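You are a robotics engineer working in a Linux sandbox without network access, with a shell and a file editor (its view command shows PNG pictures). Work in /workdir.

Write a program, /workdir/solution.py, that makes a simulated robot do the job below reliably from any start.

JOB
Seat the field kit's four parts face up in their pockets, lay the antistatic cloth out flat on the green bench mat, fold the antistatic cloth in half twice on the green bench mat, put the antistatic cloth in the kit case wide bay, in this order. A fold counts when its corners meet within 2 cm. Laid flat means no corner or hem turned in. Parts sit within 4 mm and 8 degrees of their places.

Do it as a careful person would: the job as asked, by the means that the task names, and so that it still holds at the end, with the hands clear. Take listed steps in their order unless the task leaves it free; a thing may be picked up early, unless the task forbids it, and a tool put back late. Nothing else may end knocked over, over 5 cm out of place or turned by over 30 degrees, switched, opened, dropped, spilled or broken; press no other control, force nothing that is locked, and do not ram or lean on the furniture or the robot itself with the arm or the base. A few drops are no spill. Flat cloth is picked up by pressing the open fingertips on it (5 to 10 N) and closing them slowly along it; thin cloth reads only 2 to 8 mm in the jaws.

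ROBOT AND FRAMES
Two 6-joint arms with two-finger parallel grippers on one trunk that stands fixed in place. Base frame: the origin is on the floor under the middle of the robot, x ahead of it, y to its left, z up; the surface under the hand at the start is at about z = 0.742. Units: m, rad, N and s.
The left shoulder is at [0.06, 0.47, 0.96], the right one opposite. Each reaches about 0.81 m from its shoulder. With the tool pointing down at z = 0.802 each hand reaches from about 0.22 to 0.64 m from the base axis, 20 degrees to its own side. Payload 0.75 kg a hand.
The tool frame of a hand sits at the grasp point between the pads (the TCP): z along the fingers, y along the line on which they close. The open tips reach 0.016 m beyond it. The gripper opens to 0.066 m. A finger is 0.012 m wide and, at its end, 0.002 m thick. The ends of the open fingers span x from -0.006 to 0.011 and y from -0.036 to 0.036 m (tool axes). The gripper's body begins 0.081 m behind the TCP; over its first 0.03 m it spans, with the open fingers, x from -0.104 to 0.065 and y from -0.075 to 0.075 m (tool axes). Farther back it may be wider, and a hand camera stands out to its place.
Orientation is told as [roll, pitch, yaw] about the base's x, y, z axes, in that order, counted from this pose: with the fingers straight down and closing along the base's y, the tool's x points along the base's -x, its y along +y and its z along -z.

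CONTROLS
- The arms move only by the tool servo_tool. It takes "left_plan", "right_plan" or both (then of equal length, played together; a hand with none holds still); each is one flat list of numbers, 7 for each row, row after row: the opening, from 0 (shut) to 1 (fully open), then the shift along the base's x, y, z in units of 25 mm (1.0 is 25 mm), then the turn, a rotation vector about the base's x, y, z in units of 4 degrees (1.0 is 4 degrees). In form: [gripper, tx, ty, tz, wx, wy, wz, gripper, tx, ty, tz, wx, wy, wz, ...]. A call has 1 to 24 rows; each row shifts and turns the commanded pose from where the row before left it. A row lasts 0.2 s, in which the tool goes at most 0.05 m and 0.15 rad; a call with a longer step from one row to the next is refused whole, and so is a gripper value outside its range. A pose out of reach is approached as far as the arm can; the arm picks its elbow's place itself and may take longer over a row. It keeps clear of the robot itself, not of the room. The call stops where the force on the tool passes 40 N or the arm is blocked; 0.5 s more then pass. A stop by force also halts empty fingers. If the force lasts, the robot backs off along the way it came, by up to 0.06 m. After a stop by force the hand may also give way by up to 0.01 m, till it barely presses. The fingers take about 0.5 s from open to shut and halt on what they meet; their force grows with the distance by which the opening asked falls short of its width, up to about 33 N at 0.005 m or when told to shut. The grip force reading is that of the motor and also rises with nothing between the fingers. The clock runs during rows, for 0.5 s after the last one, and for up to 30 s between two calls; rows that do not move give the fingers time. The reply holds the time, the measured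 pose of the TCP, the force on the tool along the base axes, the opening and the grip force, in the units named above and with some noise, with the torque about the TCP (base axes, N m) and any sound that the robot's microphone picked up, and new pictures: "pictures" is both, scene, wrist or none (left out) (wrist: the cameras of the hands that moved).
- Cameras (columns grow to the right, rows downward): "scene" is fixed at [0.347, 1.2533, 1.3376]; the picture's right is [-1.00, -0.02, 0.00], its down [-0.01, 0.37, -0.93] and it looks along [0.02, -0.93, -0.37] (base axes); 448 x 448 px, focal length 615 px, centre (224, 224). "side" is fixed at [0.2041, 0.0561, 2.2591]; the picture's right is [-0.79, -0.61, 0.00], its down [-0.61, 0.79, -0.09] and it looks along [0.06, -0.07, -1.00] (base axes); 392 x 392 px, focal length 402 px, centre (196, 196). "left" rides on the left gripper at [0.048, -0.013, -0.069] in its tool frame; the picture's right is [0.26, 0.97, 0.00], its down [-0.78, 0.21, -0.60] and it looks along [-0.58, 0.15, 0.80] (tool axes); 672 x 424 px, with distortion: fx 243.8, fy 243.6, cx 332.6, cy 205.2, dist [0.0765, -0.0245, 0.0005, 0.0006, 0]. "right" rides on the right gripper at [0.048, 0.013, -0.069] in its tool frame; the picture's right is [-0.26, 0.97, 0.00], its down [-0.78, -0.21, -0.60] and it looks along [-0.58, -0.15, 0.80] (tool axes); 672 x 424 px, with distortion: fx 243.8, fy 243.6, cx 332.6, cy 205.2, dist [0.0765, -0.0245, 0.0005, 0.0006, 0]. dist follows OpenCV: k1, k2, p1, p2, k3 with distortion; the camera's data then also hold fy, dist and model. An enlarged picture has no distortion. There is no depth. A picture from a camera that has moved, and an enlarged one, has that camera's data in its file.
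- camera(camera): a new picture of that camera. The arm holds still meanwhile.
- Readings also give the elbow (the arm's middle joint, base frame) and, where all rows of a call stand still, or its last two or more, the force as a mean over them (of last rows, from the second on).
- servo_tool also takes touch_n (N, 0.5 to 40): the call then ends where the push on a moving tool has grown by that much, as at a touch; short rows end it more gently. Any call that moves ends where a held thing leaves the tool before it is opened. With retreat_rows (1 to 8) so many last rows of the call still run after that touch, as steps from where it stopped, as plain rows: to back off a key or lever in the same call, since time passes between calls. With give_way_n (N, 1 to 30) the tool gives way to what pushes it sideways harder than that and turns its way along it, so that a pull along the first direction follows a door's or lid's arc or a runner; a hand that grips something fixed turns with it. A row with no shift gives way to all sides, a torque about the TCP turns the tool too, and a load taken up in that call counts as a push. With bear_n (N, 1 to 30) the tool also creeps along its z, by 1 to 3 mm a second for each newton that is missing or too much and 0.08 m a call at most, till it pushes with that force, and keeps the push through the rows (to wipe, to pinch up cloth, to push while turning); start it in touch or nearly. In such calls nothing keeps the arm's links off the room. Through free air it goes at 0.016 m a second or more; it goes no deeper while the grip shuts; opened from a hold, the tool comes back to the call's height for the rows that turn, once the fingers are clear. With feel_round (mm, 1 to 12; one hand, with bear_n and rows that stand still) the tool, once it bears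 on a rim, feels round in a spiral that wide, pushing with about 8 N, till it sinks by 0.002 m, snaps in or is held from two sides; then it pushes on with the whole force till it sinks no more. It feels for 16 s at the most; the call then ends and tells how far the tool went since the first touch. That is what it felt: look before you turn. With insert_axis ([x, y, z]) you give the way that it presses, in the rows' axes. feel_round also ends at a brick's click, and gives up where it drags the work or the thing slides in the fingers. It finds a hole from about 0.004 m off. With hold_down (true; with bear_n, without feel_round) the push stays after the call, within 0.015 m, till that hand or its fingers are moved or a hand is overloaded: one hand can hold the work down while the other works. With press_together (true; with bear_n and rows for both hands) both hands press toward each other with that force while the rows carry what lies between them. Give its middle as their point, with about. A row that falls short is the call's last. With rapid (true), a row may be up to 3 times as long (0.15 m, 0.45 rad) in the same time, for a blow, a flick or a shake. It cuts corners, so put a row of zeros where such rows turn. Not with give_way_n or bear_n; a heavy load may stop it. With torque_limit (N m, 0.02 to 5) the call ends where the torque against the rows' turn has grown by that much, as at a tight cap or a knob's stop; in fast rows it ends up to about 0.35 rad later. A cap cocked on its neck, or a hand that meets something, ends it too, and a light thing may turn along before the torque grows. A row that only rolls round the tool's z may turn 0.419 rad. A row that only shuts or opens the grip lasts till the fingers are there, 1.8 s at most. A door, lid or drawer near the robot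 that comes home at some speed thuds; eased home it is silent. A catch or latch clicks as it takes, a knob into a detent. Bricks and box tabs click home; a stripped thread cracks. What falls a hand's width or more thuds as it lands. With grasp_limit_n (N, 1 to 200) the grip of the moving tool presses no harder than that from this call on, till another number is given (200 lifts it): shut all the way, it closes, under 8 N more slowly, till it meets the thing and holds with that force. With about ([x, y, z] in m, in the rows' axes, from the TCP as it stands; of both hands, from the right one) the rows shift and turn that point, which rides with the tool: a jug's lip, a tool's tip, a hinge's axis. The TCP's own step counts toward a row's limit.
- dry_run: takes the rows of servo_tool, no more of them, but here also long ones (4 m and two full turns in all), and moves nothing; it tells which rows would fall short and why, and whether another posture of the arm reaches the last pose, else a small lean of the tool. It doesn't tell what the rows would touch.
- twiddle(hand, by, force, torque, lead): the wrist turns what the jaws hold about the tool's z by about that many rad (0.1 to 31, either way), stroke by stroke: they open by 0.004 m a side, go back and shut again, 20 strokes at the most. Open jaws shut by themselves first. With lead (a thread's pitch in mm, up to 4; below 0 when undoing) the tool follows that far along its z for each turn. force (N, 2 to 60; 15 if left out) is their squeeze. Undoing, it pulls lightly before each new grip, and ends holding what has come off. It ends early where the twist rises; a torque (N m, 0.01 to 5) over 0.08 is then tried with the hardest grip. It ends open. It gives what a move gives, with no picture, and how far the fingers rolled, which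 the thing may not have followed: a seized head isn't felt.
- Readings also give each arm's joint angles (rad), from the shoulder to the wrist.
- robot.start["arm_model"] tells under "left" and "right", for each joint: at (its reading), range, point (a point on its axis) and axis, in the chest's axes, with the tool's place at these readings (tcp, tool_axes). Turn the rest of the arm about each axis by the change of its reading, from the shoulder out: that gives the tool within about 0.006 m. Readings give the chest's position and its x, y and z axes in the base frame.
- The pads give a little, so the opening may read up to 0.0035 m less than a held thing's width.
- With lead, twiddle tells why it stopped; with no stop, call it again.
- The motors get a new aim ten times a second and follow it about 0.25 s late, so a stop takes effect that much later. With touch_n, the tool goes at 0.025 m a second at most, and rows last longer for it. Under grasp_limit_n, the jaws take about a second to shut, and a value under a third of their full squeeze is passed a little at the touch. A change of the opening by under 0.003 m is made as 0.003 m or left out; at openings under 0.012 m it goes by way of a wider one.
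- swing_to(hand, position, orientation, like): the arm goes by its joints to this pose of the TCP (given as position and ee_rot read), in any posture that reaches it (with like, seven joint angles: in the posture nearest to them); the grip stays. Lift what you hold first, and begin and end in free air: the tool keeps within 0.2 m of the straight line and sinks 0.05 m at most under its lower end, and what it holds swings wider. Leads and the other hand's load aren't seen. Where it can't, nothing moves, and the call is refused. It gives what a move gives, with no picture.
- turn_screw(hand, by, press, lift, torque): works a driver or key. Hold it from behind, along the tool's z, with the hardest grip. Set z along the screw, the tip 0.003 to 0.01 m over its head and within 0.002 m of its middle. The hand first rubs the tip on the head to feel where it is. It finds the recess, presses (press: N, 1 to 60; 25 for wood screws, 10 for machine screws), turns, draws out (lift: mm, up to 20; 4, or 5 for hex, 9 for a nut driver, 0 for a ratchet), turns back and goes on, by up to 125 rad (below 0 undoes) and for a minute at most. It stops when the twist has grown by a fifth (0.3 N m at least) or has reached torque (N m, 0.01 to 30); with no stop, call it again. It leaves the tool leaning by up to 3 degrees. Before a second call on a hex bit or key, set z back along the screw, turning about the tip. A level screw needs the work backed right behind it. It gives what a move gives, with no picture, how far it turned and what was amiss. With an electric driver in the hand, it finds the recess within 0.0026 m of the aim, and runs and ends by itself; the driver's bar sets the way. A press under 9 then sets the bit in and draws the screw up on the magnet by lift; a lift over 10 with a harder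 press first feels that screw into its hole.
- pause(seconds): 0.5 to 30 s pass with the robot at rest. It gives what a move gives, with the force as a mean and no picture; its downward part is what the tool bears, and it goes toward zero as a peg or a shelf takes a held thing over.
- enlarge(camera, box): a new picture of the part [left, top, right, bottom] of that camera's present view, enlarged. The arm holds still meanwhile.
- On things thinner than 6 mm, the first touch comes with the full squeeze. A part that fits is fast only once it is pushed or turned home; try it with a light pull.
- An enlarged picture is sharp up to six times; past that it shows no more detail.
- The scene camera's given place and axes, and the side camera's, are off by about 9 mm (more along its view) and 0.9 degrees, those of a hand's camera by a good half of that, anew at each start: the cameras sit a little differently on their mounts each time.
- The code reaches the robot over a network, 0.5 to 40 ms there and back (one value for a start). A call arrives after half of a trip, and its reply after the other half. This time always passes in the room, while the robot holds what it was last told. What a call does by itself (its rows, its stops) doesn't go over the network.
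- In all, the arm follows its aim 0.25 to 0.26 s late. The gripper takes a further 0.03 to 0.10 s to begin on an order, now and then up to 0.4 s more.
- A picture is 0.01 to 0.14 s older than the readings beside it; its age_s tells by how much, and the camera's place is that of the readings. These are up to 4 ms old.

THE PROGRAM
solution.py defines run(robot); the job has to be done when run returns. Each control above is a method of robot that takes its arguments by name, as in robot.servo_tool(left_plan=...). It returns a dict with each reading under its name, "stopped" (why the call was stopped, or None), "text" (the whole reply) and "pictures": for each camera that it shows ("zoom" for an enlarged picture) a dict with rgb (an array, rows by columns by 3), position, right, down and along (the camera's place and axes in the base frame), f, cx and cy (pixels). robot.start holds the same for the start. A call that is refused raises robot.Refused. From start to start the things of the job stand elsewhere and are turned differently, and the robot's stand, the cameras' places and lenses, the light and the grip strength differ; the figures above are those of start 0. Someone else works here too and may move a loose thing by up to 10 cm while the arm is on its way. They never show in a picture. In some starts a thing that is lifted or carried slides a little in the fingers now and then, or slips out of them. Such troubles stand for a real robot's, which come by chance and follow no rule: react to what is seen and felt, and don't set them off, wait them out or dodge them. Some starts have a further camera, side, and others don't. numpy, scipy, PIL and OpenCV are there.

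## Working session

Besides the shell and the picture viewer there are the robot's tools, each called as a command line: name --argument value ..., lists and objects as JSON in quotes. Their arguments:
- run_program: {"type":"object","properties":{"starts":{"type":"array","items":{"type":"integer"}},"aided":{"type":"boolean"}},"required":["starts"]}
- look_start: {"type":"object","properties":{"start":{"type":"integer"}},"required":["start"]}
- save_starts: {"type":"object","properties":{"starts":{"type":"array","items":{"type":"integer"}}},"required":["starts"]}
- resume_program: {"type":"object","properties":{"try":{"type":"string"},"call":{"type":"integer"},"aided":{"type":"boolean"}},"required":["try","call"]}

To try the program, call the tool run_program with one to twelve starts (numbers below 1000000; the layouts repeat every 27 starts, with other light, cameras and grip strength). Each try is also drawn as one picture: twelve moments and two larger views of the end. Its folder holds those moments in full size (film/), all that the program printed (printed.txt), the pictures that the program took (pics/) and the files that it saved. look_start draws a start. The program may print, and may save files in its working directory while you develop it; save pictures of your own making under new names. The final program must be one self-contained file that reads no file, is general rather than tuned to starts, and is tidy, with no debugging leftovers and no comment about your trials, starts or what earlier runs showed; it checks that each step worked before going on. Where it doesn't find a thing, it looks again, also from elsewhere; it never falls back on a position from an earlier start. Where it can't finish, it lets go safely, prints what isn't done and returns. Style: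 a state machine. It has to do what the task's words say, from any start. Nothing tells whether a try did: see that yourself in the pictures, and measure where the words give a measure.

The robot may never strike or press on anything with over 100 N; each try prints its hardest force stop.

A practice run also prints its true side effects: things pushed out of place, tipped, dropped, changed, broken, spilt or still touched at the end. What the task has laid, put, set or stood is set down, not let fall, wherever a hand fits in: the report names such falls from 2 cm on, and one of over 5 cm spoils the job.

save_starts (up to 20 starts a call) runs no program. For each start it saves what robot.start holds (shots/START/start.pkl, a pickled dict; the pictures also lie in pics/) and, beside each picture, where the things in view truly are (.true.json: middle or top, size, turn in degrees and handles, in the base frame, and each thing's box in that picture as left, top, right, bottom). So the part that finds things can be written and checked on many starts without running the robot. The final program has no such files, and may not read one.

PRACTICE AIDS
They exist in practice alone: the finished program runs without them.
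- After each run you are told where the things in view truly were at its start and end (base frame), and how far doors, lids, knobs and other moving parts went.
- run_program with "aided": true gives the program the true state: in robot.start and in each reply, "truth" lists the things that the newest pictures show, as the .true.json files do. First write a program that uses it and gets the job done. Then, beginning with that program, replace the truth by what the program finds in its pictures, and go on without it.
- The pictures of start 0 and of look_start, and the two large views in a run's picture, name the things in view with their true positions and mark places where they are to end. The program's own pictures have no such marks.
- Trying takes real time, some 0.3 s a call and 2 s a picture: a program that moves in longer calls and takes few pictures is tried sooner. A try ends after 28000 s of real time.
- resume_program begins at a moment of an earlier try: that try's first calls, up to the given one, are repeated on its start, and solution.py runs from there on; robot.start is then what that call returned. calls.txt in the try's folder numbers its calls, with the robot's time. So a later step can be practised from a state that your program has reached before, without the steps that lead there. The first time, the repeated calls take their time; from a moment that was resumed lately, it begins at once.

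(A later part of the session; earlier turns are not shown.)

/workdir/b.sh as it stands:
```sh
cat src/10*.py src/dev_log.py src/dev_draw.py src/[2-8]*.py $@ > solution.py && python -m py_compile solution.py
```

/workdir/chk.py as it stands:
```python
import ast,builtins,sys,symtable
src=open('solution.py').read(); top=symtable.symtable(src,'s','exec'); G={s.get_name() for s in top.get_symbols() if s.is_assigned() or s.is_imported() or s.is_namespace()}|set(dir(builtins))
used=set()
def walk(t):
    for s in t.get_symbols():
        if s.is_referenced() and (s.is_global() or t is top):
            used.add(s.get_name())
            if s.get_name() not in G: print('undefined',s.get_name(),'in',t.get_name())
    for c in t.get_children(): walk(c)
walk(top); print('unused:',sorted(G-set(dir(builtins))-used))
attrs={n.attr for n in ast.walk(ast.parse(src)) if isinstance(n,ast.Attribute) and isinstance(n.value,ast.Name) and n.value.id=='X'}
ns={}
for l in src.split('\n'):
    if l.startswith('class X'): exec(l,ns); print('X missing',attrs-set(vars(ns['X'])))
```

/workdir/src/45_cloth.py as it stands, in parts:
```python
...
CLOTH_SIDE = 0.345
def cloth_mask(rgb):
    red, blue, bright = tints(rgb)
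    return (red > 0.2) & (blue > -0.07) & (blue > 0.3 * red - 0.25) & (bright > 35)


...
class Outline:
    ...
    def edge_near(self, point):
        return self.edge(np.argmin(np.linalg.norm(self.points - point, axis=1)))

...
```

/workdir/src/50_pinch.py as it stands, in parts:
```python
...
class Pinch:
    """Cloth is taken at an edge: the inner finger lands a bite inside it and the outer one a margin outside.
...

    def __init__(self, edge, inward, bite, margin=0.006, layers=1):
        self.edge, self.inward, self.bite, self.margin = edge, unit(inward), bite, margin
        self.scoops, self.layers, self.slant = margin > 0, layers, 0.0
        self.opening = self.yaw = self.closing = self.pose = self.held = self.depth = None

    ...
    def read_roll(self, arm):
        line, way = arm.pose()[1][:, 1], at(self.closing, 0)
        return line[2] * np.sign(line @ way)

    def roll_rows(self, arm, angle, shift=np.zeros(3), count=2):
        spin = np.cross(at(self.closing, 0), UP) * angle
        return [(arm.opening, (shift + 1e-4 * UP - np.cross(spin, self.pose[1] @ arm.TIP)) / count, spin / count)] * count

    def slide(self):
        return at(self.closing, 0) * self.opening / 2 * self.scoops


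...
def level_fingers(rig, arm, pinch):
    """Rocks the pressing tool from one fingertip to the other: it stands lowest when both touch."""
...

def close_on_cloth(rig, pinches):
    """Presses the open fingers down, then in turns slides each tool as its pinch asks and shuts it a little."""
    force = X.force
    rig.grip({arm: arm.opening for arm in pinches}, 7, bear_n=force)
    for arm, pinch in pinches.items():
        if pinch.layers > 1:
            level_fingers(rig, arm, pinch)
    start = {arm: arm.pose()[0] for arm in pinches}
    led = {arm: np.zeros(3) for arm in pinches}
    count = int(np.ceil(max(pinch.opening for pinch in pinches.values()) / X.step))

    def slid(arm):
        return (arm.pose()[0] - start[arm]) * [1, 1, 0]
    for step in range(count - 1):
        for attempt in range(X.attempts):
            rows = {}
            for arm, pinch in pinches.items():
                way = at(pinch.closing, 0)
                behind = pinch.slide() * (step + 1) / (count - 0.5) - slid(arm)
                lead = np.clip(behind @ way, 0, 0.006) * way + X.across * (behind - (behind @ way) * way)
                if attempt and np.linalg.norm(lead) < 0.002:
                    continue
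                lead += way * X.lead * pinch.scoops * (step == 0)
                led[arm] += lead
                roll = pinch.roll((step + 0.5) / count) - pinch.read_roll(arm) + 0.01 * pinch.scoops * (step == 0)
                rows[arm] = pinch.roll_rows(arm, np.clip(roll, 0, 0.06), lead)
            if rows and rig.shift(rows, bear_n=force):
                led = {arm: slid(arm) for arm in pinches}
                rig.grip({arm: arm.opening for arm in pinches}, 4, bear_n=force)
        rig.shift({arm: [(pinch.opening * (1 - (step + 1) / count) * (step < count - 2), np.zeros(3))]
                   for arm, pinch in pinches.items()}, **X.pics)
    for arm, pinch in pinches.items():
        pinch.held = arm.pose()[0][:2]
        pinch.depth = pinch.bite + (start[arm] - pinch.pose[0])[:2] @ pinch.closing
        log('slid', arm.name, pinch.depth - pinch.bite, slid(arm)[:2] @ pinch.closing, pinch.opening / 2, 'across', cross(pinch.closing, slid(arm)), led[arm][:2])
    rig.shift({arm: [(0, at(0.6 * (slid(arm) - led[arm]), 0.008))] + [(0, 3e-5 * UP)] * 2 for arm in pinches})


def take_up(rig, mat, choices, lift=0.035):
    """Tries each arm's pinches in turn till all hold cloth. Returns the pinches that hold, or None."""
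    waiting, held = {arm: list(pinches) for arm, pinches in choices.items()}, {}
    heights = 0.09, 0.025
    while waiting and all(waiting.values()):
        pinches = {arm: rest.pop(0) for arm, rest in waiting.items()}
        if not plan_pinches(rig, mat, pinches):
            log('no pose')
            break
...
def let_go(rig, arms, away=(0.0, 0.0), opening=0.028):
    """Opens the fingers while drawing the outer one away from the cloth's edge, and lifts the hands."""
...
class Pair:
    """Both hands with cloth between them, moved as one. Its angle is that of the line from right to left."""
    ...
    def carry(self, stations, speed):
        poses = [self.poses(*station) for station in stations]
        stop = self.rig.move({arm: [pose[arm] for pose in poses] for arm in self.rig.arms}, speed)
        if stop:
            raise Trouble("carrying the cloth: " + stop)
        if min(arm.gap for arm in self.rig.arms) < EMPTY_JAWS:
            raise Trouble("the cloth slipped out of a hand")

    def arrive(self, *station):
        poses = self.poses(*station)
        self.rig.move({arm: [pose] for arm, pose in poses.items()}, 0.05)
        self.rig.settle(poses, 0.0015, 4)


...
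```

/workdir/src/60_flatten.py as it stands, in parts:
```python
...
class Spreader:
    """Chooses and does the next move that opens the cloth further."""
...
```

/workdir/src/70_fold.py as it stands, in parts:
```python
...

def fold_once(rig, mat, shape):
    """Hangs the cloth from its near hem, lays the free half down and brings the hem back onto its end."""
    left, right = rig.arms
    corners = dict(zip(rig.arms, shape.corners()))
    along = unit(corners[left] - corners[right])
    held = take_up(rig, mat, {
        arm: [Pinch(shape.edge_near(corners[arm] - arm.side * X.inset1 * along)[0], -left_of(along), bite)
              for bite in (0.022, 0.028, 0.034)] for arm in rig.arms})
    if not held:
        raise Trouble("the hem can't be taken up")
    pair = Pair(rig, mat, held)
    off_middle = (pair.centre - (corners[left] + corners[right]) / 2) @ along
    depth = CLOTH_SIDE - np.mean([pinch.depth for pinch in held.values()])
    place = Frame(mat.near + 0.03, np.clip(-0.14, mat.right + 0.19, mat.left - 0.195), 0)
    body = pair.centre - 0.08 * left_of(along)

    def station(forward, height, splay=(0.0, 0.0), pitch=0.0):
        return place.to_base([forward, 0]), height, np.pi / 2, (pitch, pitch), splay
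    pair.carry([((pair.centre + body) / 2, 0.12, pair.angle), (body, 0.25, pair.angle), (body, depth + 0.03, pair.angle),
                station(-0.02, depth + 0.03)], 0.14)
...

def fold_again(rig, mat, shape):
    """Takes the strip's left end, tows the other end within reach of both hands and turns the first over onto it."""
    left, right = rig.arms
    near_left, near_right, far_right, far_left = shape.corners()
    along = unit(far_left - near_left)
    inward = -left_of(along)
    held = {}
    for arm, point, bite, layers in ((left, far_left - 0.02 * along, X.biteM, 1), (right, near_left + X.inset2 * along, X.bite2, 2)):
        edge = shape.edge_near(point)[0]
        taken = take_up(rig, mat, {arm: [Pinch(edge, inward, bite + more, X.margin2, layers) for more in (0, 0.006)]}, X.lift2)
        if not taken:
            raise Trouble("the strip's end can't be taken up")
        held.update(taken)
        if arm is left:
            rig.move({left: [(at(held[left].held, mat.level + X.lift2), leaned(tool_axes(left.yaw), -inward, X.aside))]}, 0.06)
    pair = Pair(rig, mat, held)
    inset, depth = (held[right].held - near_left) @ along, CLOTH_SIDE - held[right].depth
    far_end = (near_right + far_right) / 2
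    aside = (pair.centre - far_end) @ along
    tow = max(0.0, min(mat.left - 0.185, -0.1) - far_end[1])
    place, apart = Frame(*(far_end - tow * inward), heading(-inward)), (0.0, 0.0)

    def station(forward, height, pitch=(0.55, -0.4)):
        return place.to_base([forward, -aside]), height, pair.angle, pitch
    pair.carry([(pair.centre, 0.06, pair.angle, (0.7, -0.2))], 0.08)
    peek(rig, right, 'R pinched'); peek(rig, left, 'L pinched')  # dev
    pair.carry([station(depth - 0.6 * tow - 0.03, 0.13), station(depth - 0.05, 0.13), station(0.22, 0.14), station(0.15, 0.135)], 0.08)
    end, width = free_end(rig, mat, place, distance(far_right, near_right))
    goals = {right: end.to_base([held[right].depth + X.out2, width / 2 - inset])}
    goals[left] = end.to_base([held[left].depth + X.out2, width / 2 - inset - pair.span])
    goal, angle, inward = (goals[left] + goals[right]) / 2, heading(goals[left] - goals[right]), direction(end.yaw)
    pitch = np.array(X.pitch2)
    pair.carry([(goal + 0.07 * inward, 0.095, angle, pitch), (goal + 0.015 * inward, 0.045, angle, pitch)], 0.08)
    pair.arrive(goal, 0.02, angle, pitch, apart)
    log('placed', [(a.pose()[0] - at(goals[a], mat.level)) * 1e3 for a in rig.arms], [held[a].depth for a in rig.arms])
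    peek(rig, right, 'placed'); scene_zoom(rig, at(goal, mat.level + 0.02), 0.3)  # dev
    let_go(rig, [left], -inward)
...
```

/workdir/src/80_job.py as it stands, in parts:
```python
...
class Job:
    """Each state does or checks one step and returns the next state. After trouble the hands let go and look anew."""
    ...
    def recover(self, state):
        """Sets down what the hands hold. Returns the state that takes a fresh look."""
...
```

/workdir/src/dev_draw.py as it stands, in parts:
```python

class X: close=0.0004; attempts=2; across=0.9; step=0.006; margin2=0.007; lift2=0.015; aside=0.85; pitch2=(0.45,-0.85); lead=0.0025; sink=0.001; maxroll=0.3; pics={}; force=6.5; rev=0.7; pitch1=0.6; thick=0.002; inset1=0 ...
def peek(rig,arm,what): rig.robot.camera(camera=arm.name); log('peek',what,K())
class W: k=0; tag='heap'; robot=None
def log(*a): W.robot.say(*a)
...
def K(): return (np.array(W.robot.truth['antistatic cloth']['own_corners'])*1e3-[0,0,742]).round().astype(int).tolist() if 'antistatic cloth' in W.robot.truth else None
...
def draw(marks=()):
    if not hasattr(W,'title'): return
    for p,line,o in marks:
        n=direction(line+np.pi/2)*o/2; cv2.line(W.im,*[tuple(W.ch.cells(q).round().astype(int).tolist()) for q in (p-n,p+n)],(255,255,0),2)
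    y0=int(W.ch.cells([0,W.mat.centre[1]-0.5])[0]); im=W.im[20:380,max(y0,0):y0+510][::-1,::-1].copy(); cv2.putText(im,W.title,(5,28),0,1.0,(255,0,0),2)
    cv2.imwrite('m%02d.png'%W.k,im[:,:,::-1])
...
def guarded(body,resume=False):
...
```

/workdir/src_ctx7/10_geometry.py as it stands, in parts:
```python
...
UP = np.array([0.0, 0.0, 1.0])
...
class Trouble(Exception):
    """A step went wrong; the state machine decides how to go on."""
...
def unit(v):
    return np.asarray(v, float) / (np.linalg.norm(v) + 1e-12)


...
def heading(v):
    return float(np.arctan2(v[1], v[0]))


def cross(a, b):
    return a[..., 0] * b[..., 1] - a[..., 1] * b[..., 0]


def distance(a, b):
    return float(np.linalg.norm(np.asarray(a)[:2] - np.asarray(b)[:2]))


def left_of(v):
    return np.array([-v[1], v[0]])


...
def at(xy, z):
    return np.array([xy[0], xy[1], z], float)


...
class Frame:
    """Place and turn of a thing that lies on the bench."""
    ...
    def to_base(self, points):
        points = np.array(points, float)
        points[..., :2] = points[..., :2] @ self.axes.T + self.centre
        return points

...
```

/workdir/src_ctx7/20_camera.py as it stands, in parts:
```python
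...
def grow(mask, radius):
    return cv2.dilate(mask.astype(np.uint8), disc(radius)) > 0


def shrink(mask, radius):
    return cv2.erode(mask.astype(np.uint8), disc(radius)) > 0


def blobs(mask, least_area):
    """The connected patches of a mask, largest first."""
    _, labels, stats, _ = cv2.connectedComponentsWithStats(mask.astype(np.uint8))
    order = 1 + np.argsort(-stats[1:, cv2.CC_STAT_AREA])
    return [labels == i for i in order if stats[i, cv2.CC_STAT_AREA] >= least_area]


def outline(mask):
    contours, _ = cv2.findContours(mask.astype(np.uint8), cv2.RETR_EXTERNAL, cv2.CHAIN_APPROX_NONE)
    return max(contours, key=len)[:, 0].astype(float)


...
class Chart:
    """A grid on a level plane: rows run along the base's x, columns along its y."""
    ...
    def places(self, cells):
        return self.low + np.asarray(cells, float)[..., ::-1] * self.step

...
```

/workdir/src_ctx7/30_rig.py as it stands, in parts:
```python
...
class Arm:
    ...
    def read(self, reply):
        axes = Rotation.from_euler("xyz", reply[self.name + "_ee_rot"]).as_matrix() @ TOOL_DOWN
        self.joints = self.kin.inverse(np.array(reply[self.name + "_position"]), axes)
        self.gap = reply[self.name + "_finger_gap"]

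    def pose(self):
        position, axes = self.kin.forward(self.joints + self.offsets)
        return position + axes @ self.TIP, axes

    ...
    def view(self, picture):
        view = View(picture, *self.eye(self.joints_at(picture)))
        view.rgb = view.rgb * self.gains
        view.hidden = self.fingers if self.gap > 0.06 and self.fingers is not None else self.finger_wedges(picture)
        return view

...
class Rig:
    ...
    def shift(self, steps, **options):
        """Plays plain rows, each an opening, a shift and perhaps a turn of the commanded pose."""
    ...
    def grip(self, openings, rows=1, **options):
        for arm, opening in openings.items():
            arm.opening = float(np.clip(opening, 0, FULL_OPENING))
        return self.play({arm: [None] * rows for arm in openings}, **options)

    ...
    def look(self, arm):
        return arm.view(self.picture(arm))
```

View /workdir/v/a.png

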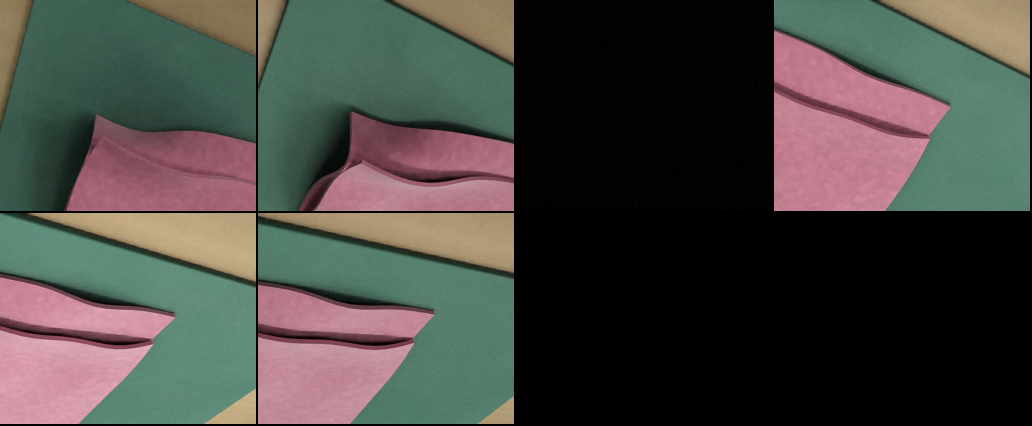

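```bash
cd /workdir; python - <<'E'
def sub(f,a,b,n=1):
    s=open(f).read(); assert s.count(a)>=1,(f,a); open(f,'w').write(s.replace(a,b) if n==0 else s.replace(a,b,n))
f='src/50_pinch.py'
sub(f,"margin=0.006, layers=1):","margin=0.006, layers=1, shove=0.0):")
sub(f,"self.scoops, self.layers, self.slant = margin > 0, layers, 0.0","self.scoops, self.layers, self.slant, self.shove = margin > 0, layers, 0.0, shove")
s=open(f).read(); a=s.index("def close_on_cloth"); b=s.index("def take_up")
s=s[:a]+'''def close_on_cloth(rig, pinches):
    """Presses the open fingers down, then in turns slides each tool as its pinch asks and shuts it a little."""
    force = X.force
    start = {arm: arm.pose()[0] for arm in pinches}
    rig.grip({arm: arm.opening for arm in pinches}, 7, bear_n=force)
    pressed = {arm: arm.pose()[0] for arm in pinches}  # dev
    for arm, pinch in pinches.items():
        if pinch.layers > 1:
            level_fingers(rig, arm, pinch)
    led = {arm: np.zeros(3) for arm in pinches}
    count = int(np.ceil(max(pinch.opening for pinch in pinches.values()) / X.step))

    def slid(arm):
        return (arm.pose()[0] - start[arm]) * [1, 1, 0]
    for step in range(count - 1):
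        for attempt in range(X.attempts + 3 * (step == 0)):
            rows = {}
            for arm, pinch in pinches.items():
                way = at(pinch.closing, 0)
                behind = way * pinch.shove + pinch.slide() * (step + 0.7) / (count - 0.8) - slid(arm)
                lead = np.clip(behind @ way, 0, 0.005) * way + X.across * (behind - (behind @ way) * way)
                if attempt and np.linalg.norm(lead) < 0.002:
                    continue
                led[arm] += lead
                roll = pinch.roll((step + 0.5) / count) - pinch.read_roll(arm) + 0.01 * pinch.scoops * (step + attempt == 0)
                rows[arm] = pinch.roll_rows(arm, np.clip(roll, 0, 0.06), lead)
            if rows and rig.shift(rows, bear_n=force):
                led = {arm: slid(arm) for arm in pinches}
                rig.grip({arm: arm.opening for arm in pinches}, 4, bear_n=force)
        rig.shift({arm: [(pinch.opening * (1 - (step + 1) / count) * (step < count - 2), np.zeros(3))]
                   for arm, pinch in pinches.items()}, **X.pics)
    for arm, pinch in pinches.items():
        pinch.held = arm.pose()[0][:2]
        pinch.spot = start[arm][:2] + pinch.closing * pinch.opening / 2
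        pinch.depth = (pinch.spot - pinch.edge) @ pinch.closing
        log('slid', arm.name, (pressed[arm] - start[arm])[:2] @ pinch.closing, slid(arm)[:2] @ pinch.closing, pinch.opening / 2 + pinch.shove, 'across',
            cross(pinch.closing, slid(arm)), cross(pinch.closing, pressed[arm] - start[arm]), pinch.depth)
    rig.shift({arm: [(0, at(0.6 * (slid(arm) - led[arm]), 0.008))] + [(0, 3e-5 * UP)] * 2 for arm in pinches})


'''+s[b:]
s=s.replace("self.pose = self.held = self.depth = None","self.pose = self.held = self.spot = self.depth = None")
open(f,'w').write(s)
f='src/70_fold.py'
s=open(f).read(); a=s.index("def fold_once"); b=s.index("def fold_again")
s=s[:a]+'''def free_corner(rig, arm, mat, guess, outwards):
    """The cloth's corner that lies on the mat near the guess and points outwards, or None if it isn't in view."""
    chart = Chart(guess - 0.075, guess + 0.075, mat.level + 0.002, 0.0007)
    rgb, shown = chart.draw(rig.look(arm))
    cloth = grow(shrink(cloth_mask(rgb) & shown, 1), 1)
    cells = np.vstack([np.zeros((0, 2))] + [outline(patch) for patch in blobs(cloth, 600)])
    points = chart.places(cells)
    tip = np.argmax(points @ outwards) if len(cells) else None
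    cv2.imwrite('c%d.png' % len(W.robot.log), (rgb * shown[..., None])[::-1, ::-1, ::-1])  # dev
    if tip is None or not shrink(np.pad(shown, 1), 5)[1:-1, 1:-1][tuple(cells[tip, ::-1].astype(int))]:
        return None
    return points[tip]


def fold_once(rig, mat, shape):
    """Hangs the cloth from its near hem, lays the free half down and brings the hem back onto its end."""
    left, right = rig.arms
    corners = dict(zip(rig.arms, shape.corners()))
    along = unit(corners[left] - corners[right])
    tips = {arm: shape.points[np.argmax(shape.points @ (arm.side * along + left_of(along)))] for arm in rig.arms}
    log('tips', [tips[a] - corners[a] for a in rig.arms], [corners[a] for a in rig.arms], K())
    held = take_up(rig, mat, {
        arm: [Pinch(shape.edge_near(corners[arm] - arm.side * X.inset1 * along)[0], -left_of(along), bite)
              for bite in (0.022, 0.028, 0.034)] for arm in rig.arms})
    if not held:
        raise Trouble("the hem can't be taken up")
    pair = Pair(rig, mat, held)
    insets = {arm: arm.side * (corners[arm] - held[arm].spot) @ along for arm in rig.arms}
    pair.span = span = distance(held[left].spot, held[right].spot) + X.stretch
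    depth = CLOTH_SIDE - np.mean([pinch.depth for pinch in held.values()])
    place = Frame(mat.near + 0.03, np.clip(-0.14, mat.right + 0.19, mat.left - 0.195), 0)
    body = pair.centre - 0.08 * left_of(along)

    def station(forward, height, pitch=0.0):
        return place.to_base([forward, 0]), height, np.pi / 2, (pitch, pitch)
    pair.carry([((pair.centre + body) / 2, 0.12, pair.angle), (body, 0.25, pair.angle), (body, depth + 0.03, pair.angle)], 0.14)
    for k, variant in enumerate(X.lays):  # dev
        path = LAYS[variant]
        pair.carry([station(0.15, 0.25), station(0.03, depth + 0.03)][:2 * (k > 0)] + [station(path[0][0], depth + 0.03)], 0.14)
        rig.grip({left: 0, right: 0}, 3)
        pair.carry([station(f, h + depth * (h < 0.02), X.rev * p) for f, h, p in path], 0.1)
        rig.robot.camera(camera='right'); log('LAY', variant, K(), place.centre)  # dev
    ends = {arm: place.to_base([0, arm.side * CLOTH_SIDE / 2]) for arm in rig.arms}
    for back, height, pitch, looks in ((0.11, 0.125, 0.2, True), (0.06, 0.08, 0.4, True), (0.015, 0.035, X.pitch1, False)):
        along = unit(ends[left] - ends[right])
        inward = -left_of(along)
        goals = {arm: ends[arm] + (held[arm].depth + X.out1) * inward - arm.side * insets[arm] * along for arm in rig.arms}
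        goal, angle = (goals[left] + goals[right]) / 2, heading(goals[left] - goals[right])
        pair.span = np.clip(distance(goals[left], goals[right]), span - 0.012, span)
        pair.carry([(goal + back * inward, height, angle, (pitch, pitch))], 0.08)
        if looks:
            found = {arm: free_corner(rig, arm, mat, ends[arm], arm.side * along - inward) for arm in rig.arms}
            log('ends', found[left], found[right], K())
            moves = [found[arm] - ends[arm] for arm in rig.arms if found[arm] is not None]
            if not moves:
                raise Trouble("the cloth's free end isn't to be seen")
            ends = {arm: ends[arm] + moves[0] if found[arm] is None else found[arm] for arm in rig.arms}
    pair.arrive(goal, 0.014, angle, (pitch, pitch))
    log('placed', [(a.pose()[0] - at(goals[a], mat.level)) * 1e3 for a in rig.arms], [held[a].depth for a in rig.arms])
    let_go(rig, rig.arms, -inward)
    return goal + 0.06 * inward


LAYS = {'A': [(-0.02, 0.005, 0), (0.06, -0.035, 0), (0.195, 0.2, 0.5), (0.245, 0.115, 1)],
        'B': [(-0.03, 0.005, 0), (0.07, -0.03, 0), (0.2, 0.21, 0.5), (0.27, 0.12, 1), (0.305, 0.055, 0.7)],
        'C': [(-0.06, 0.005, 0), (0.05, -0.02, 0), (0.2, 0.225, 0.5), (0.275, 0.125, 1)],
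        'D': [(-0.085, 0.0, 0), (-0.085, -0.07, 0), (0.06, -0.075, 0), (0.21, 0.2, 0.5), (0.275, 0.125, 1)]}


'''+s[b:]
s=s.replace("for arm, point, bite, layers in ((left, far_left - 0.02 * along, X.biteM, 1), (right, near_left + X.inset2 * along, X.bite2, 2)):",
 "for arm, point, bite, layers, shove in ((left, far_left - 0.02 * along, X.biteM, 1, 0), (right, near_left + X.inset2 * along, X.bite2, X.layers, X.shove)):\n        X.pics = dict(pictures='wrist') if arm is right else {}  # dev")
s=s.replace("X.margin2, layers) for","X.margin2, layers, shove) for")
s=s.replace("    pair = Pair(rig, mat, held)\n    inset, depth","    X.pics = {}  # dev\n    pair = Pair(rig, mat, held)\n    inset, depth")
s=s.replace("(held[right].held - near_left) @ along","(held[right].spot - near_left) @ along")
s=s.replace("held[right].depth + X.out2,","held[right].depth + X.shove / 2 + X.out2,")
s=s.replace("    peek(rig, right, 'R pinched'); peek(rig, left, 'L pinched')  # dev","    peek(rig, right, 'R pinched')  # dev")
open(f,'w').write(s)
sub('src/dev_draw.py',"parts=1; cycles=1","stretch=0.002; lays='C'; layers=1; shove=0.006")
E
cat > j2m.py <<'E'
def body(rig,mat):
    rng=np.random.default_rng(int(abs(sum(W.robot.start['left_position']))*1e5)); job=Job.__new__(Job); job.rig,job.mat,job.robot=rig,mat,W.robot
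    job.spreader,job.guess,job.steps_done,job.visits=Spreader(rig,mat),mat.centre+[-0.03,-0.35],1,{}
    state=job.check_cloth; n=0
    while W.robot.t<TMAX:
        log('STATE',state.__name__); vary(state.__name__,rng,n)
        try: state=state()
        except Trouble as e: log('TROUBLE',e); W.hist.append('T'); X.pics={}; state=job.recover(state)
        if state==job.stow:
            n+=1; job.steps_done=1; state=job.unfold
            if n>=CYCLES: break
        if state is None: break
TMAX,CYCLES=800,2
def vary(name,rng,n):
    if name=='fold_once': X.lays=''.join(rng.permutation(list('ABCD'))) if n==0 else str(rng.choice(list('BCD'))); log('VAR',X.lays)
    if name=='fold_again': X.layers=int(rng.choice([1,2])); X.shove=float(rng.choice([0.004,0.009])); log('VAR',X.layers,X.shove)
run=guarded(body)
E
sh b.sh j2m.py; python chk.py
```

```text
undefined resumed in run
unused: ['PRESS_ON_CLOTH', 'run']
X missing set()
```

run_program --starts '[3,4,5,9,11,12,15,16,17,19]' --aided true

```text
start 3: the program ran to its end; ended at 804 s after 637 calls; force stops 1, the hardest at 44 N; side effects: none; picture: runs/053_start3/film.png
truly, at the start (base frame, m): strap tester middle [0.332, 0.181, 0.757], turned -105.0 degrees; earthing block middle [0.329, 0.248, 0.759], turned -81.0 degrees; fuse pack middle [0.368, 0.352, 0.757], turned 118.0 degrees; cord reel middle [0.264, 0.06, 0.756], turned -126.0 degrees; antistatic cloth middle [0.443, -0.589, 0.759], its own corners [[0.342, -0.54, 0.741], [0.464, -0.523, 0.741], [0.484, -0.696, 0.741], [0.372, -0.681, 0.741]], 25% lying open; green bench mat top [0.501, -0.19, 0.742], turned -90.0 degrees; kit case wide bay top [0.565, 0.172, 0.744], turned -90.0 degrees; kit case middle [0.528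, 0.172, 0.753], turned -180.0 degrees
truly, at the end (base frame, m): strap tester middle [0.332, 0.181, 0.757], turned -105.0 degrees; earthing block middle [0.329, 0.248, 0.759], turned -81.0 degrees; fuse pack middle [0.368, 0.352, 0.757], turned 118.0 degrees; cord reel middle [0.264, 0.06, 0.756], turned -126.0 degrees; antistatic cloth middle [0.465, -0.162, 0.744], its own corners [[0.644, -0.326, 0.749], [0.628, 0.014, 0.743], [0.285, -0.012, 0.743], [0.304, -0.325, 0.755]], 98% lying open; green bench mat top [0.501, -0.19, 0.742], turned -90.0 degrees; kit case wide bay top [0.565, 0.172, 0.744], turned -90.0 degrees
truly, parts that move: shipping carton right bottom flap turns from 90 (shut) to 0 (open) degrees: -0 at the start, -0 to -0 on the way, -0 at the end; shipping carton back bottom flap turns from 90 (shut) to 0 (open) degrees: 0 at the start, 0 to 0 on the way, 0 at the end; shipping carton right wall turns from 90 (shut) to 0 (open) degrees: 2 at the start, 2 to 2 on the way, 2 at the end; shipping carton back wall turns from 90 (shut) to 0 (open) degrees: 178 at the start, 178 to 178 on the way, 178 at the end
803.9 h2 d2 d4 h6 d5 h9 h8 h7 h7 d4 h8 h7 h9

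start 4: the program ran to its end; ended at 802 s after 631 calls; force stops 1, the hardest at 40 N; side effects: none; picture: runs/053_start4/film.png
truly, at the start (base frame, m): strap tester middle [0.316, 0.225, 0.757], turned 111.0 degrees; earthing block middle [0.443, 0.462, 0.759], turned -124.0 degrees; fuse pack middle [0.331, 0.481, 0.757], turned 179.0 degrees; cord reel middle [0.303, 0.305, 0.756], turned 123.0 degrees; antistatic cloth middle [0.511, -0.452, 0.757], its own corners [[0.38, -0.437, 0.741], [0.513, -0.388, 0.741], [0.569, -0.545, 0.741], [0.492, -0.563, 0.741]], 27% lying open; green bench mat top [0.5, -0.09, 0.742], turned -90.0 degrees; kit case wide bay top [0.565, 0.272, 0.744], turned -90.0 degrees; kit case middle [0.528, 0.272, 0.753], turned -180.0 degrees
truly, at the end (base frame, m): strap tester middle [0.316, 0.225, 0.757], turned 111.0 degrees; earthing block middle [0.443, 0.462, 0.759], turned -124.0 degrees; fuse pack middle [0.331, 0.481, 0.757], turned 179.0 degrees; cord reel middle [0.303, 0.305, 0.756], turned 123.0 degrees; antistatic cloth middle [0.412, -0.124, 0.745], its own corners [[0.455, 0.05, 0.748], [0.481, -0.283, 0.754], [0.295, -0.3, 0.743], [0.287, 0.035, 0.75]], 58% lying open; green bench mat top [0.5, -0.09, 0.742], turned -90.0 degrees; kit case wide bay top [0.564, 0.273, 0.744], turned -90.0 degrees
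[ WARN:0@753.975] global loadsave.cpp:1063 imwrite_ Unsupported depth image for selected encoder is fallbacked to CV_8U.
802.5 h2 d5 k4 h8 h8 h9 F1:[14, 38] F2:221 u4 h7 h9 T f5

start 5: the program ran to its end; ended at 853 s after 640 calls; force stops 0; side effects: none; picture: runs/053_start5/film.png
truly, at the start (base frame, m): strap tester middle [0.343, 0.145, 0.758], turned -180.0 degrees; earthing block middle [0.331, 0.42, 0.759], turned -29.0 degrees; fuse pack middle [0.429, 0.436, 0.757], turned -100.0 degrees; cord reel middle [0.311, 0.27, 0.756], turned 82.0 degrees; antistatic cloth middle [0.457, -0.467, 0.759], its own corners [[0.35, -0.495, 0.741], [0.424, -0.414, 0.741], [0.533, -0.535, 0.741], [0.507, -0.593, 0.741]], 26% lying open; green bench mat top [0.501, -0.09, 0.742], turned -90.0 degrees; kit case wide bay top [0.565, 0.272, 0.744], turned -90.0 degrees; kit case middle [0.528, 0.272, 0.753], turned -180.0 degrees
truly, at the end (base frame, m): strap tester middle [0.343, 0.145, 0.758], turned -180.0 degrees; earthing block middle [0.331, 0.42, 0.759], turned -29.0 degrees; fuse pack middle [0.429, 0.436, 0.757], turned -100.0 degrees; cord reel middle [0.311, 0.27, 0.756], turned 82.0 degrees; antistatic cloth middle [0.45, -0.065, 0.744], its own corners [[0.278, 0.101, 0.743], [0.29, -0.212, 0.743], [0.616, -0.235, 0.755], [0.625, 0.105, 0.743]], 97% lying open; green bench mat top [0.501, -0.09, 0.742], turned -90.0 degrees; kit case wide bay top [0.565, 0.272, 0.744], turned -90.0 degrees; kit case middle [0.528, 0.272, 0.753], turned -180.0 degrees; reject bin middle [0.825, 0.43, 0.79], turned -93.0 degrees
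[ WARN:0@677.198] global loadsave.cpp:1063 imwrite_ Unsupported depth image for selected encoder is fallbacked to CV_8U.
852.7 h2 d3 k6 h9 h9 T f5 h7 h9 d4 k4 d4 h8

start 9: the program ran to its end; ended at 862 s after 694 calls; force stops 1, the hardest at 40 N; side effects: none; picture: runs/053_start9/film.png
truly, at the start (base frame, m): strap tester middle [0.321, 0.417, 0.757], turned 47.0 degrees; earthing block middle [0.328, 0.279, 0.759], turned -89.0 degrees; fuse pack middle [0.3, 0.185, 0.757], turned 32.0 degrees; cord reel middle [0.316, 0.122, 0.756], turned -90.0 degrees; antistatic cloth middle [0.504, -0.512, 0.76], its own corners [[0.387, -0.538, 0.741], [0.475, -0.454, 0.741], [0.59, -0.57, 0.741], [0.527, -0.661, 0.741]], 30% lying open; green bench mat top [0.5, -0.14, 0.742], turned -90.0 degrees; kit case wide bay top [0.565, 0.222, 0.744], turned -90.0 degrees; kit case middle [0.528, 0.222, 0.753], turned -180.0 degrees
truly, at the end (base frame, m): strap tester middle [0.321, 0.417, 0.757], turned 47.0 degrees; earthing block middle [0.328, 0.279, 0.759], turned -89.0 degrees; fuse pack middle [0.3, 0.185, 0.757], turned 32.0 degrees; cord reel middle [0.316, 0.122, 0.756], turned -90.0 degrees; antistatic cloth middle [0.373, -0.111, 0.758], its own corners [[0.389, 0.035, 0.743], [0.438, -0.101, 0.743], [0.279, -0.149, 0.761], [0.366, -0.199, 0.745]], 24% lying open; green bench mat top [0.5, -0.14, 0.742], turned -90.0 degrees; kit case wide bay top [0.565, 0.222, 0.744], turned -90.0 degrees; kit case middle [0.528, 0.222, 0.753], turned -180.0 degrees
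truly, parts that move: shipping carton right bottom flap turns from 90 (shut) to 0 (open) degrees: -0 at the start, -0 to -0 on the way, -0 at the end; shipping carton back bottom flap turns from 90 (shut) to 0 (open) degrees: 0 at the start, 0 to 0 on the way, 0 at the end; shipping carton right wall turns from 90 (shut) to 0 (open) degrees: 2 at the start, 2 to 2 on the way, 2 at the end
862.3 h2 d4 h9 h9 T f1 d4 k3 d4 d3 k4 k4 d3 k3 d1

start 11: the program ran to its end; ended at 803 s after 636 calls; force stops 0; side effects: none; picture: runs/053_start11/film.png
truly, at the start (base frame, m): strap tester middle [0.33, 0.26, 0.757], turned -84.0 degrees; earthing block middle [0.341, 0.45, 0.759], turned -131.0 degrees; fuse pack middle [0.316, 0.361, 0.757], turned -65.0 degrees; cord reel middle [0.305, 0.181, 0.756], turned 57.0 degrees; antistatic cloth middle [0.458, -0.533, 0.76], its own corners [[0.358, -0.523, 0.741], [0.457, -0.471, 0.741], [0.497, -0.631, 0.741], [0.423, -0.649, 0.764]], 28% lying open; green bench mat top [0.5, -0.09, 0.742], turned -90.0 degrees; kit case wide bay top [0.565, 0.272, 0.744], turned -90.0 degrees; kit case middle [0.528, 0.272, 0.753], turned -180.0 degrees
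truly, at the end (base frame, m): strap tester middle [0.33, 0.26, 0.757], turned -84.0 degrees; earthing block middle [0.341, 0.45, 0.759], turned -131.0 degrees; fuse pack middle [0.316, 0.361, 0.757], turned -65.0 degrees; cord reel middle [0.305, 0.181, 0.756], turned 57.0 degrees; antistatic cloth middle [0.38, -0.094, 0.753], its own corners [[0.302, -0.273, 0.752], [0.483, -0.162, 0.747], [0.388, 0.083, 0.755], [0.41, -0.163, 0.748]], 38% lying open; green bench mat top [0.5, -0.09, 0.742], turned -90.0 degrees; kit case wide bay top [0.565, 0.273, 0.744], turned -90.0 degrees; kit case middle [0.528, 0.273, 0.753], turned 180.0 degrees
[ WARN:0@600.416] global loadsave.cpp:1063 imwrite_ Unsupported depth image for selected encoder is fallbacked to CV_8U.
803.2 h2 d3 k5 h9 F1:[22, 27] F2:77 u2 d4 k5 k5 d4 k4

start 12: the program ran to its end; ended at 826 s after 670 calls; force stops 0; side effects: none; picture: runs/053_start12/film.png
truly, at the start (base frame, m): strap tester middle [0.32, 0.197, 0.757], turned -82.0 degrees; earthing block middle [0.335, 0.269, 0.759], turned -113.0 degrees; fuse pack middle [0.312, 0.35, 0.757], turned -10.0 degrees; cord reel middle [0.311, 0.121, 0.756], turned -88.0 degrees; antistatic cloth middle [0.438, -0.51, 0.757], its own corners [[0.334, -0.463, 0.741], [0.451, -0.44, 0.741], [0.491, -0.614, 0.741], [0.452, -0.535, 0.778]], 24% lying open; green bench mat top [0.501, -0.14, 0.742], turned -90.0 degrees; kit case wide bay top [0.565, 0.222, 0.744], turned -90.0 degrees; kit case middle [0.528, 0.222, 0.753], turned -180.0 degrees
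truly, at the end (base frame, m): strap tester middle [0.32, 0.197, 0.757], turned -82.0 degrees; earthing block middle [0.335, 0.269, 0.759], turned -113.0 degrees; fuse pack middle [0.312, 0.35, 0.757], turned -10.0 degrees; cord reel middle [0.311, 0.121, 0.756], turned -88.0 degrees; antistatic cloth middle [0.467, -0.119, 0.744], its own corners [[0.641, 0.044, 0.745], [0.297, 0.05, 0.749], [0.3, -0.293, 0.75], [0.63, -0.274, 0.752]], 97% lying open; green bench mat top [0.501, -0.14, 0.742], turned -90.0 degrees; kit case wide bay top [0.565, 0.222, 0.744], turned -90.0 degrees; kit case middle [0.528, 0.222, 0.753], turned -180.0 degrees; reject bin middle [0.825, 0.38, 0.79], turned -93.0 degrees
truly, parts that move: shipping carton right bottom flap turns from 90 (shut) to 0 (open) degrees: -0 at the start, -0 to -0 on the way, -0 at the end; shipping carton back bottom flap turns from 90 (shut) to 0 (open) degrees: 0 at the start, 0 to 0 on the way, 0 at the end; shipping carton right wall turns from 90 (shut) to 0 (open) degrees: 2 at the start, 2 to 2 on the way, 2 at the end
[ WARN:0@571.872] global loadsave.cpp:1063 imwrite_ Unsupported depth image for selected encoder is fallbacked to CV_8U.
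825.6 h2 d3 k6 h9 F1:[21, 33] F2:40 u5 k5 h9 b9 T f5

start 15: the program ran to its end; ended at 813 s after 626 calls; force stops 0; side effects: none; picture: runs/053_start15/film.png
truly, at the start (base frame, m): strap tester middle [0.433, 0.44, 0.757], turned 127.0 degrees; earthing block middle [0.303, 0.289, 0.759], turned -92.0 degrees; fuse pack middle [0.315, 0.428, 0.757], turned 168.0 degrees; cord reel middle [0.319, 0.181, 0.756], turned 135.0 degrees; antistatic cloth middle [0.525, -0.394, 0.758], its own corners [[0.406, -0.391, 0.741], [0.524, -0.341, 0.741], [0.601, -0.467, 0.741], [0.533, -0.441, 0.784]], 25% lying open; green bench mat top [0.5, -0.09, 0.742], turned -90.0 degrees; kit case wide bay top [0.565, 0.272, 0.744], turned -90.0 degrees; kit case middle [0.528, 0.272, 0.753], turned -180.0 degrees
truly, at the end (base frame, m): strap tester middle [0.433, 0.44, 0.757], turned 127.0 degrees; earthing block middle [0.303, 0.289, 0.759], turned -92.0 degrees; fuse pack middle [0.315, 0.428, 0.757], turned 168.0 degrees; cord reel middle [0.319, 0.181, 0.756], turned 135.0 degrees; antistatic cloth middle [0.457, -0.059, 0.745], its own corners [[0.286, 0.095, 0.743], [0.609, 0.112, 0.751], [0.64, -0.215, 0.755], [0.301, -0.235, 0.755]], 94% lying open; green bench mat top [0.5, -0.09, 0.742], turned -90.0 degrees; kit case wide bay top [0.565, 0.272, 0.744], turned -90.0 degrees; kit case middle [0.528, 0.272, 0.753], turned -180.0 degrees
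813.1 h2 d2 k4 d4 h9 T b1 d3 k3 d3 d3 h7 h7 h8

start 16: the program ran to its end; ended at 812 s after 647 calls; force stops 0; side effects: none; picture: runs/053_start16/film.png
truly, at the start (base frame, m): strap tester middle [0.347, 0.232, 0.757], turned -86.0 degrees; earthing block middle [0.361, 0.359, 0.759], turned -35.0 degrees; fuse pack middle [0.368, 0.448, 0.757], turned 132.0 degrees; cord reel middle [0.357, 0.157, 0.756], turned -164.0 degrees; antistatic cloth middle [0.479, -0.503, 0.758], its own corners [[0.369, -0.473, 0.741], [0.478, -0.444, 0.741], [0.548, -0.602, 0.741], [0.445, -0.567, 0.751]], 27% lying open; green bench mat top [0.551, -0.09, 0.742], turned -90.0 degrees; kit case wide bay top [0.615, 0.272, 0.744], turned -90.0 degrees; kit case middle [0.578, 0.272, 0.753], turned -180.0 degrees
truly, at the end (base frame, m): strap tester middle [0.347, 0.232, 0.757], turned -86.0 degrees; earthing block middle [0.361, 0.359, 0.759], turned -35.0 degrees; fuse pack middle [0.368, 0.448, 0.757], turned 132.0 degrees; cord reel middle [0.357, 0.16, 0.756], turned -161.0 degrees; antistatic cloth middle [0.444, -0.116, 0.754], its own corners [[0.478, -0.237, 0.756], [0.378, -0.323, 0.756], [0.514, -0.161, 0.743], [0.462, 0.104, 0.743]], 38% lying open; green bench mat top [0.551, -0.09, 0.742], turned -90.0 degrees; kit case wide bay top [0.615, 0.271, 0.744], turned -90.0 degrees; kit case middle [0.579, 0.271, 0.753], turned -180.0 degrees
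[ WARN:0@628.858] global loadsave.cpp:1063 imwrite_ Unsupported depth image for selected encoder is fallbacked to CV_8U.
812.4 h2 d4 h8 h9 F1:[21, 52] F2:59 u3 h8 h9 h7

start 17: the program ran to its end; ended at 802 s after 630 calls; force stops 2, the hardest at 40 N; side effects: none; picture: runs/053_start17/film.png
truly, at the start (base frame, m): strap tester middle [0.313, 0.3, 0.757], turned -85.0 degrees; earthing block middle [0.413, 0.451, 0.759], turned -77.0 degrees; fuse pack middle [0.301, 0.373, 0.757], turned -8.0 degrees; cord reel middle [0.312, 0.185, 0.756], turned -99.0 degrees; antistatic cloth middle [0.45, -0.503, 0.758], its own corners [[0.319, -0.489, 0.741], [0.443, -0.444, 0.741], [0.526, -0.598, 0.741], [0.433, -0.604, 0.741]], 27% lying open; green bench mat top [0.5, -0.09, 0.742], turned -90.0 degrees; kit case wide bay top [0.565, 0.272, 0.744], turned -90.0 degrees; kit case middle [0.528, 0.272, 0.753], turned -180.0 degrees
truly, at the end (base frame, m): strap tester middle [0.313, 0.3, 0.757], turned -85.0 degrees; earthing block middle [0.413, 0.451, 0.759], turned -77.0 degrees; fuse pack middle [0.301, 0.373, 0.757], turned -8.0 degrees; cord reel middle [0.312, 0.185, 0.756], turned -99.0 degrees; antistatic cloth middle [0.408, -0.062, 0.753], its own corners [[0.42, 0.104, 0.743], [0.424, 0.127, 0.748], [0.457, -0.177, 0.746], [0.415, -0.21, 0.743]], 40% lying open; green bench mat top [0.5, -0.09, 0.742], turned -90.0 degrees; kit case wide bay top [0.565, 0.272, 0.744], turned -90.0 degrees; kit case middle [0.528, 0.272, 0.753], turned -180.0 degrees
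[ WARN:0@1216.718] global loadsave.cpp:1063 imwrite_ Unsupported depth image for selected encoder is fallbacked to CV_8U.
802.5 h2 d5 T h1 d3 d3 k2 d3 k5 h9 F1:[17, 19] F2:30

start 19: the program ran to its end; ended at 806 s after 644 calls; force stops 0; side effects: none; picture: runs/053_start19/film.png
truly, at the start (base frame, m): strap tester middle [0.308, 0.267, 0.757], turned 107.0 degrees; earthing block middle [0.325, 0.346, 0.759], turned 73.0 degrees; fuse pack middle [0.438, 0.433, 0.757], turned 172.0 degrees; cord reel middle [0.303, 0.174, 0.756], turned -107.0 degrees; antistatic cloth middle [0.487, -0.506, 0.758], its own corners [[0.384, -0.493, 0.741], [0.492, -0.459, 0.741], [0.542, -0.602, 0.741], [0.462, -0.61, 0.741]], 25% lying open; green bench mat top [0.5, -0.09, 0.742], turned -90.0 degrees; kit case wide bay top [0.565, 0.272, 0.744], turned -90.0 degrees; kit case middle [0.528, 0.272, 0.753], turned -180.0 degrees
truly, at the end (base frame, m): strap tester middle [0.308, 0.267, 0.757], turned 107.0 degrees; earthing block middle [0.325, 0.346, 0.759], turned 73.0 degrees; fuse pack middle [0.438, 0.433, 0.757], turned 172.0 degrees; cord reel middle [0.303, 0.174, 0.756], turned -107.0 degrees; antistatic cloth middle [0.467, -0.089, 0.744], its own corners [[0.299, -0.265, 0.743], [0.296, 0.077, 0.743], [0.612, 0.079, 0.76], [0.624, -0.219, 0.763]], 96% lying open; green bench mat top [0.5, -0.09, 0.742], turned -90.0 degrees; kit case wide bay top [0.565, 0.272, 0.744], turned -90.0 degrees; kit case middle [0.528, 0.272, 0.753], turned -180.0 degrees; reject bin middle [0.825, 0.43, 0.79], turned -93.0 degrees
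805.7 h2 d3 k5 h9 h9 h9 b9 h9 h9 d3 k6
```

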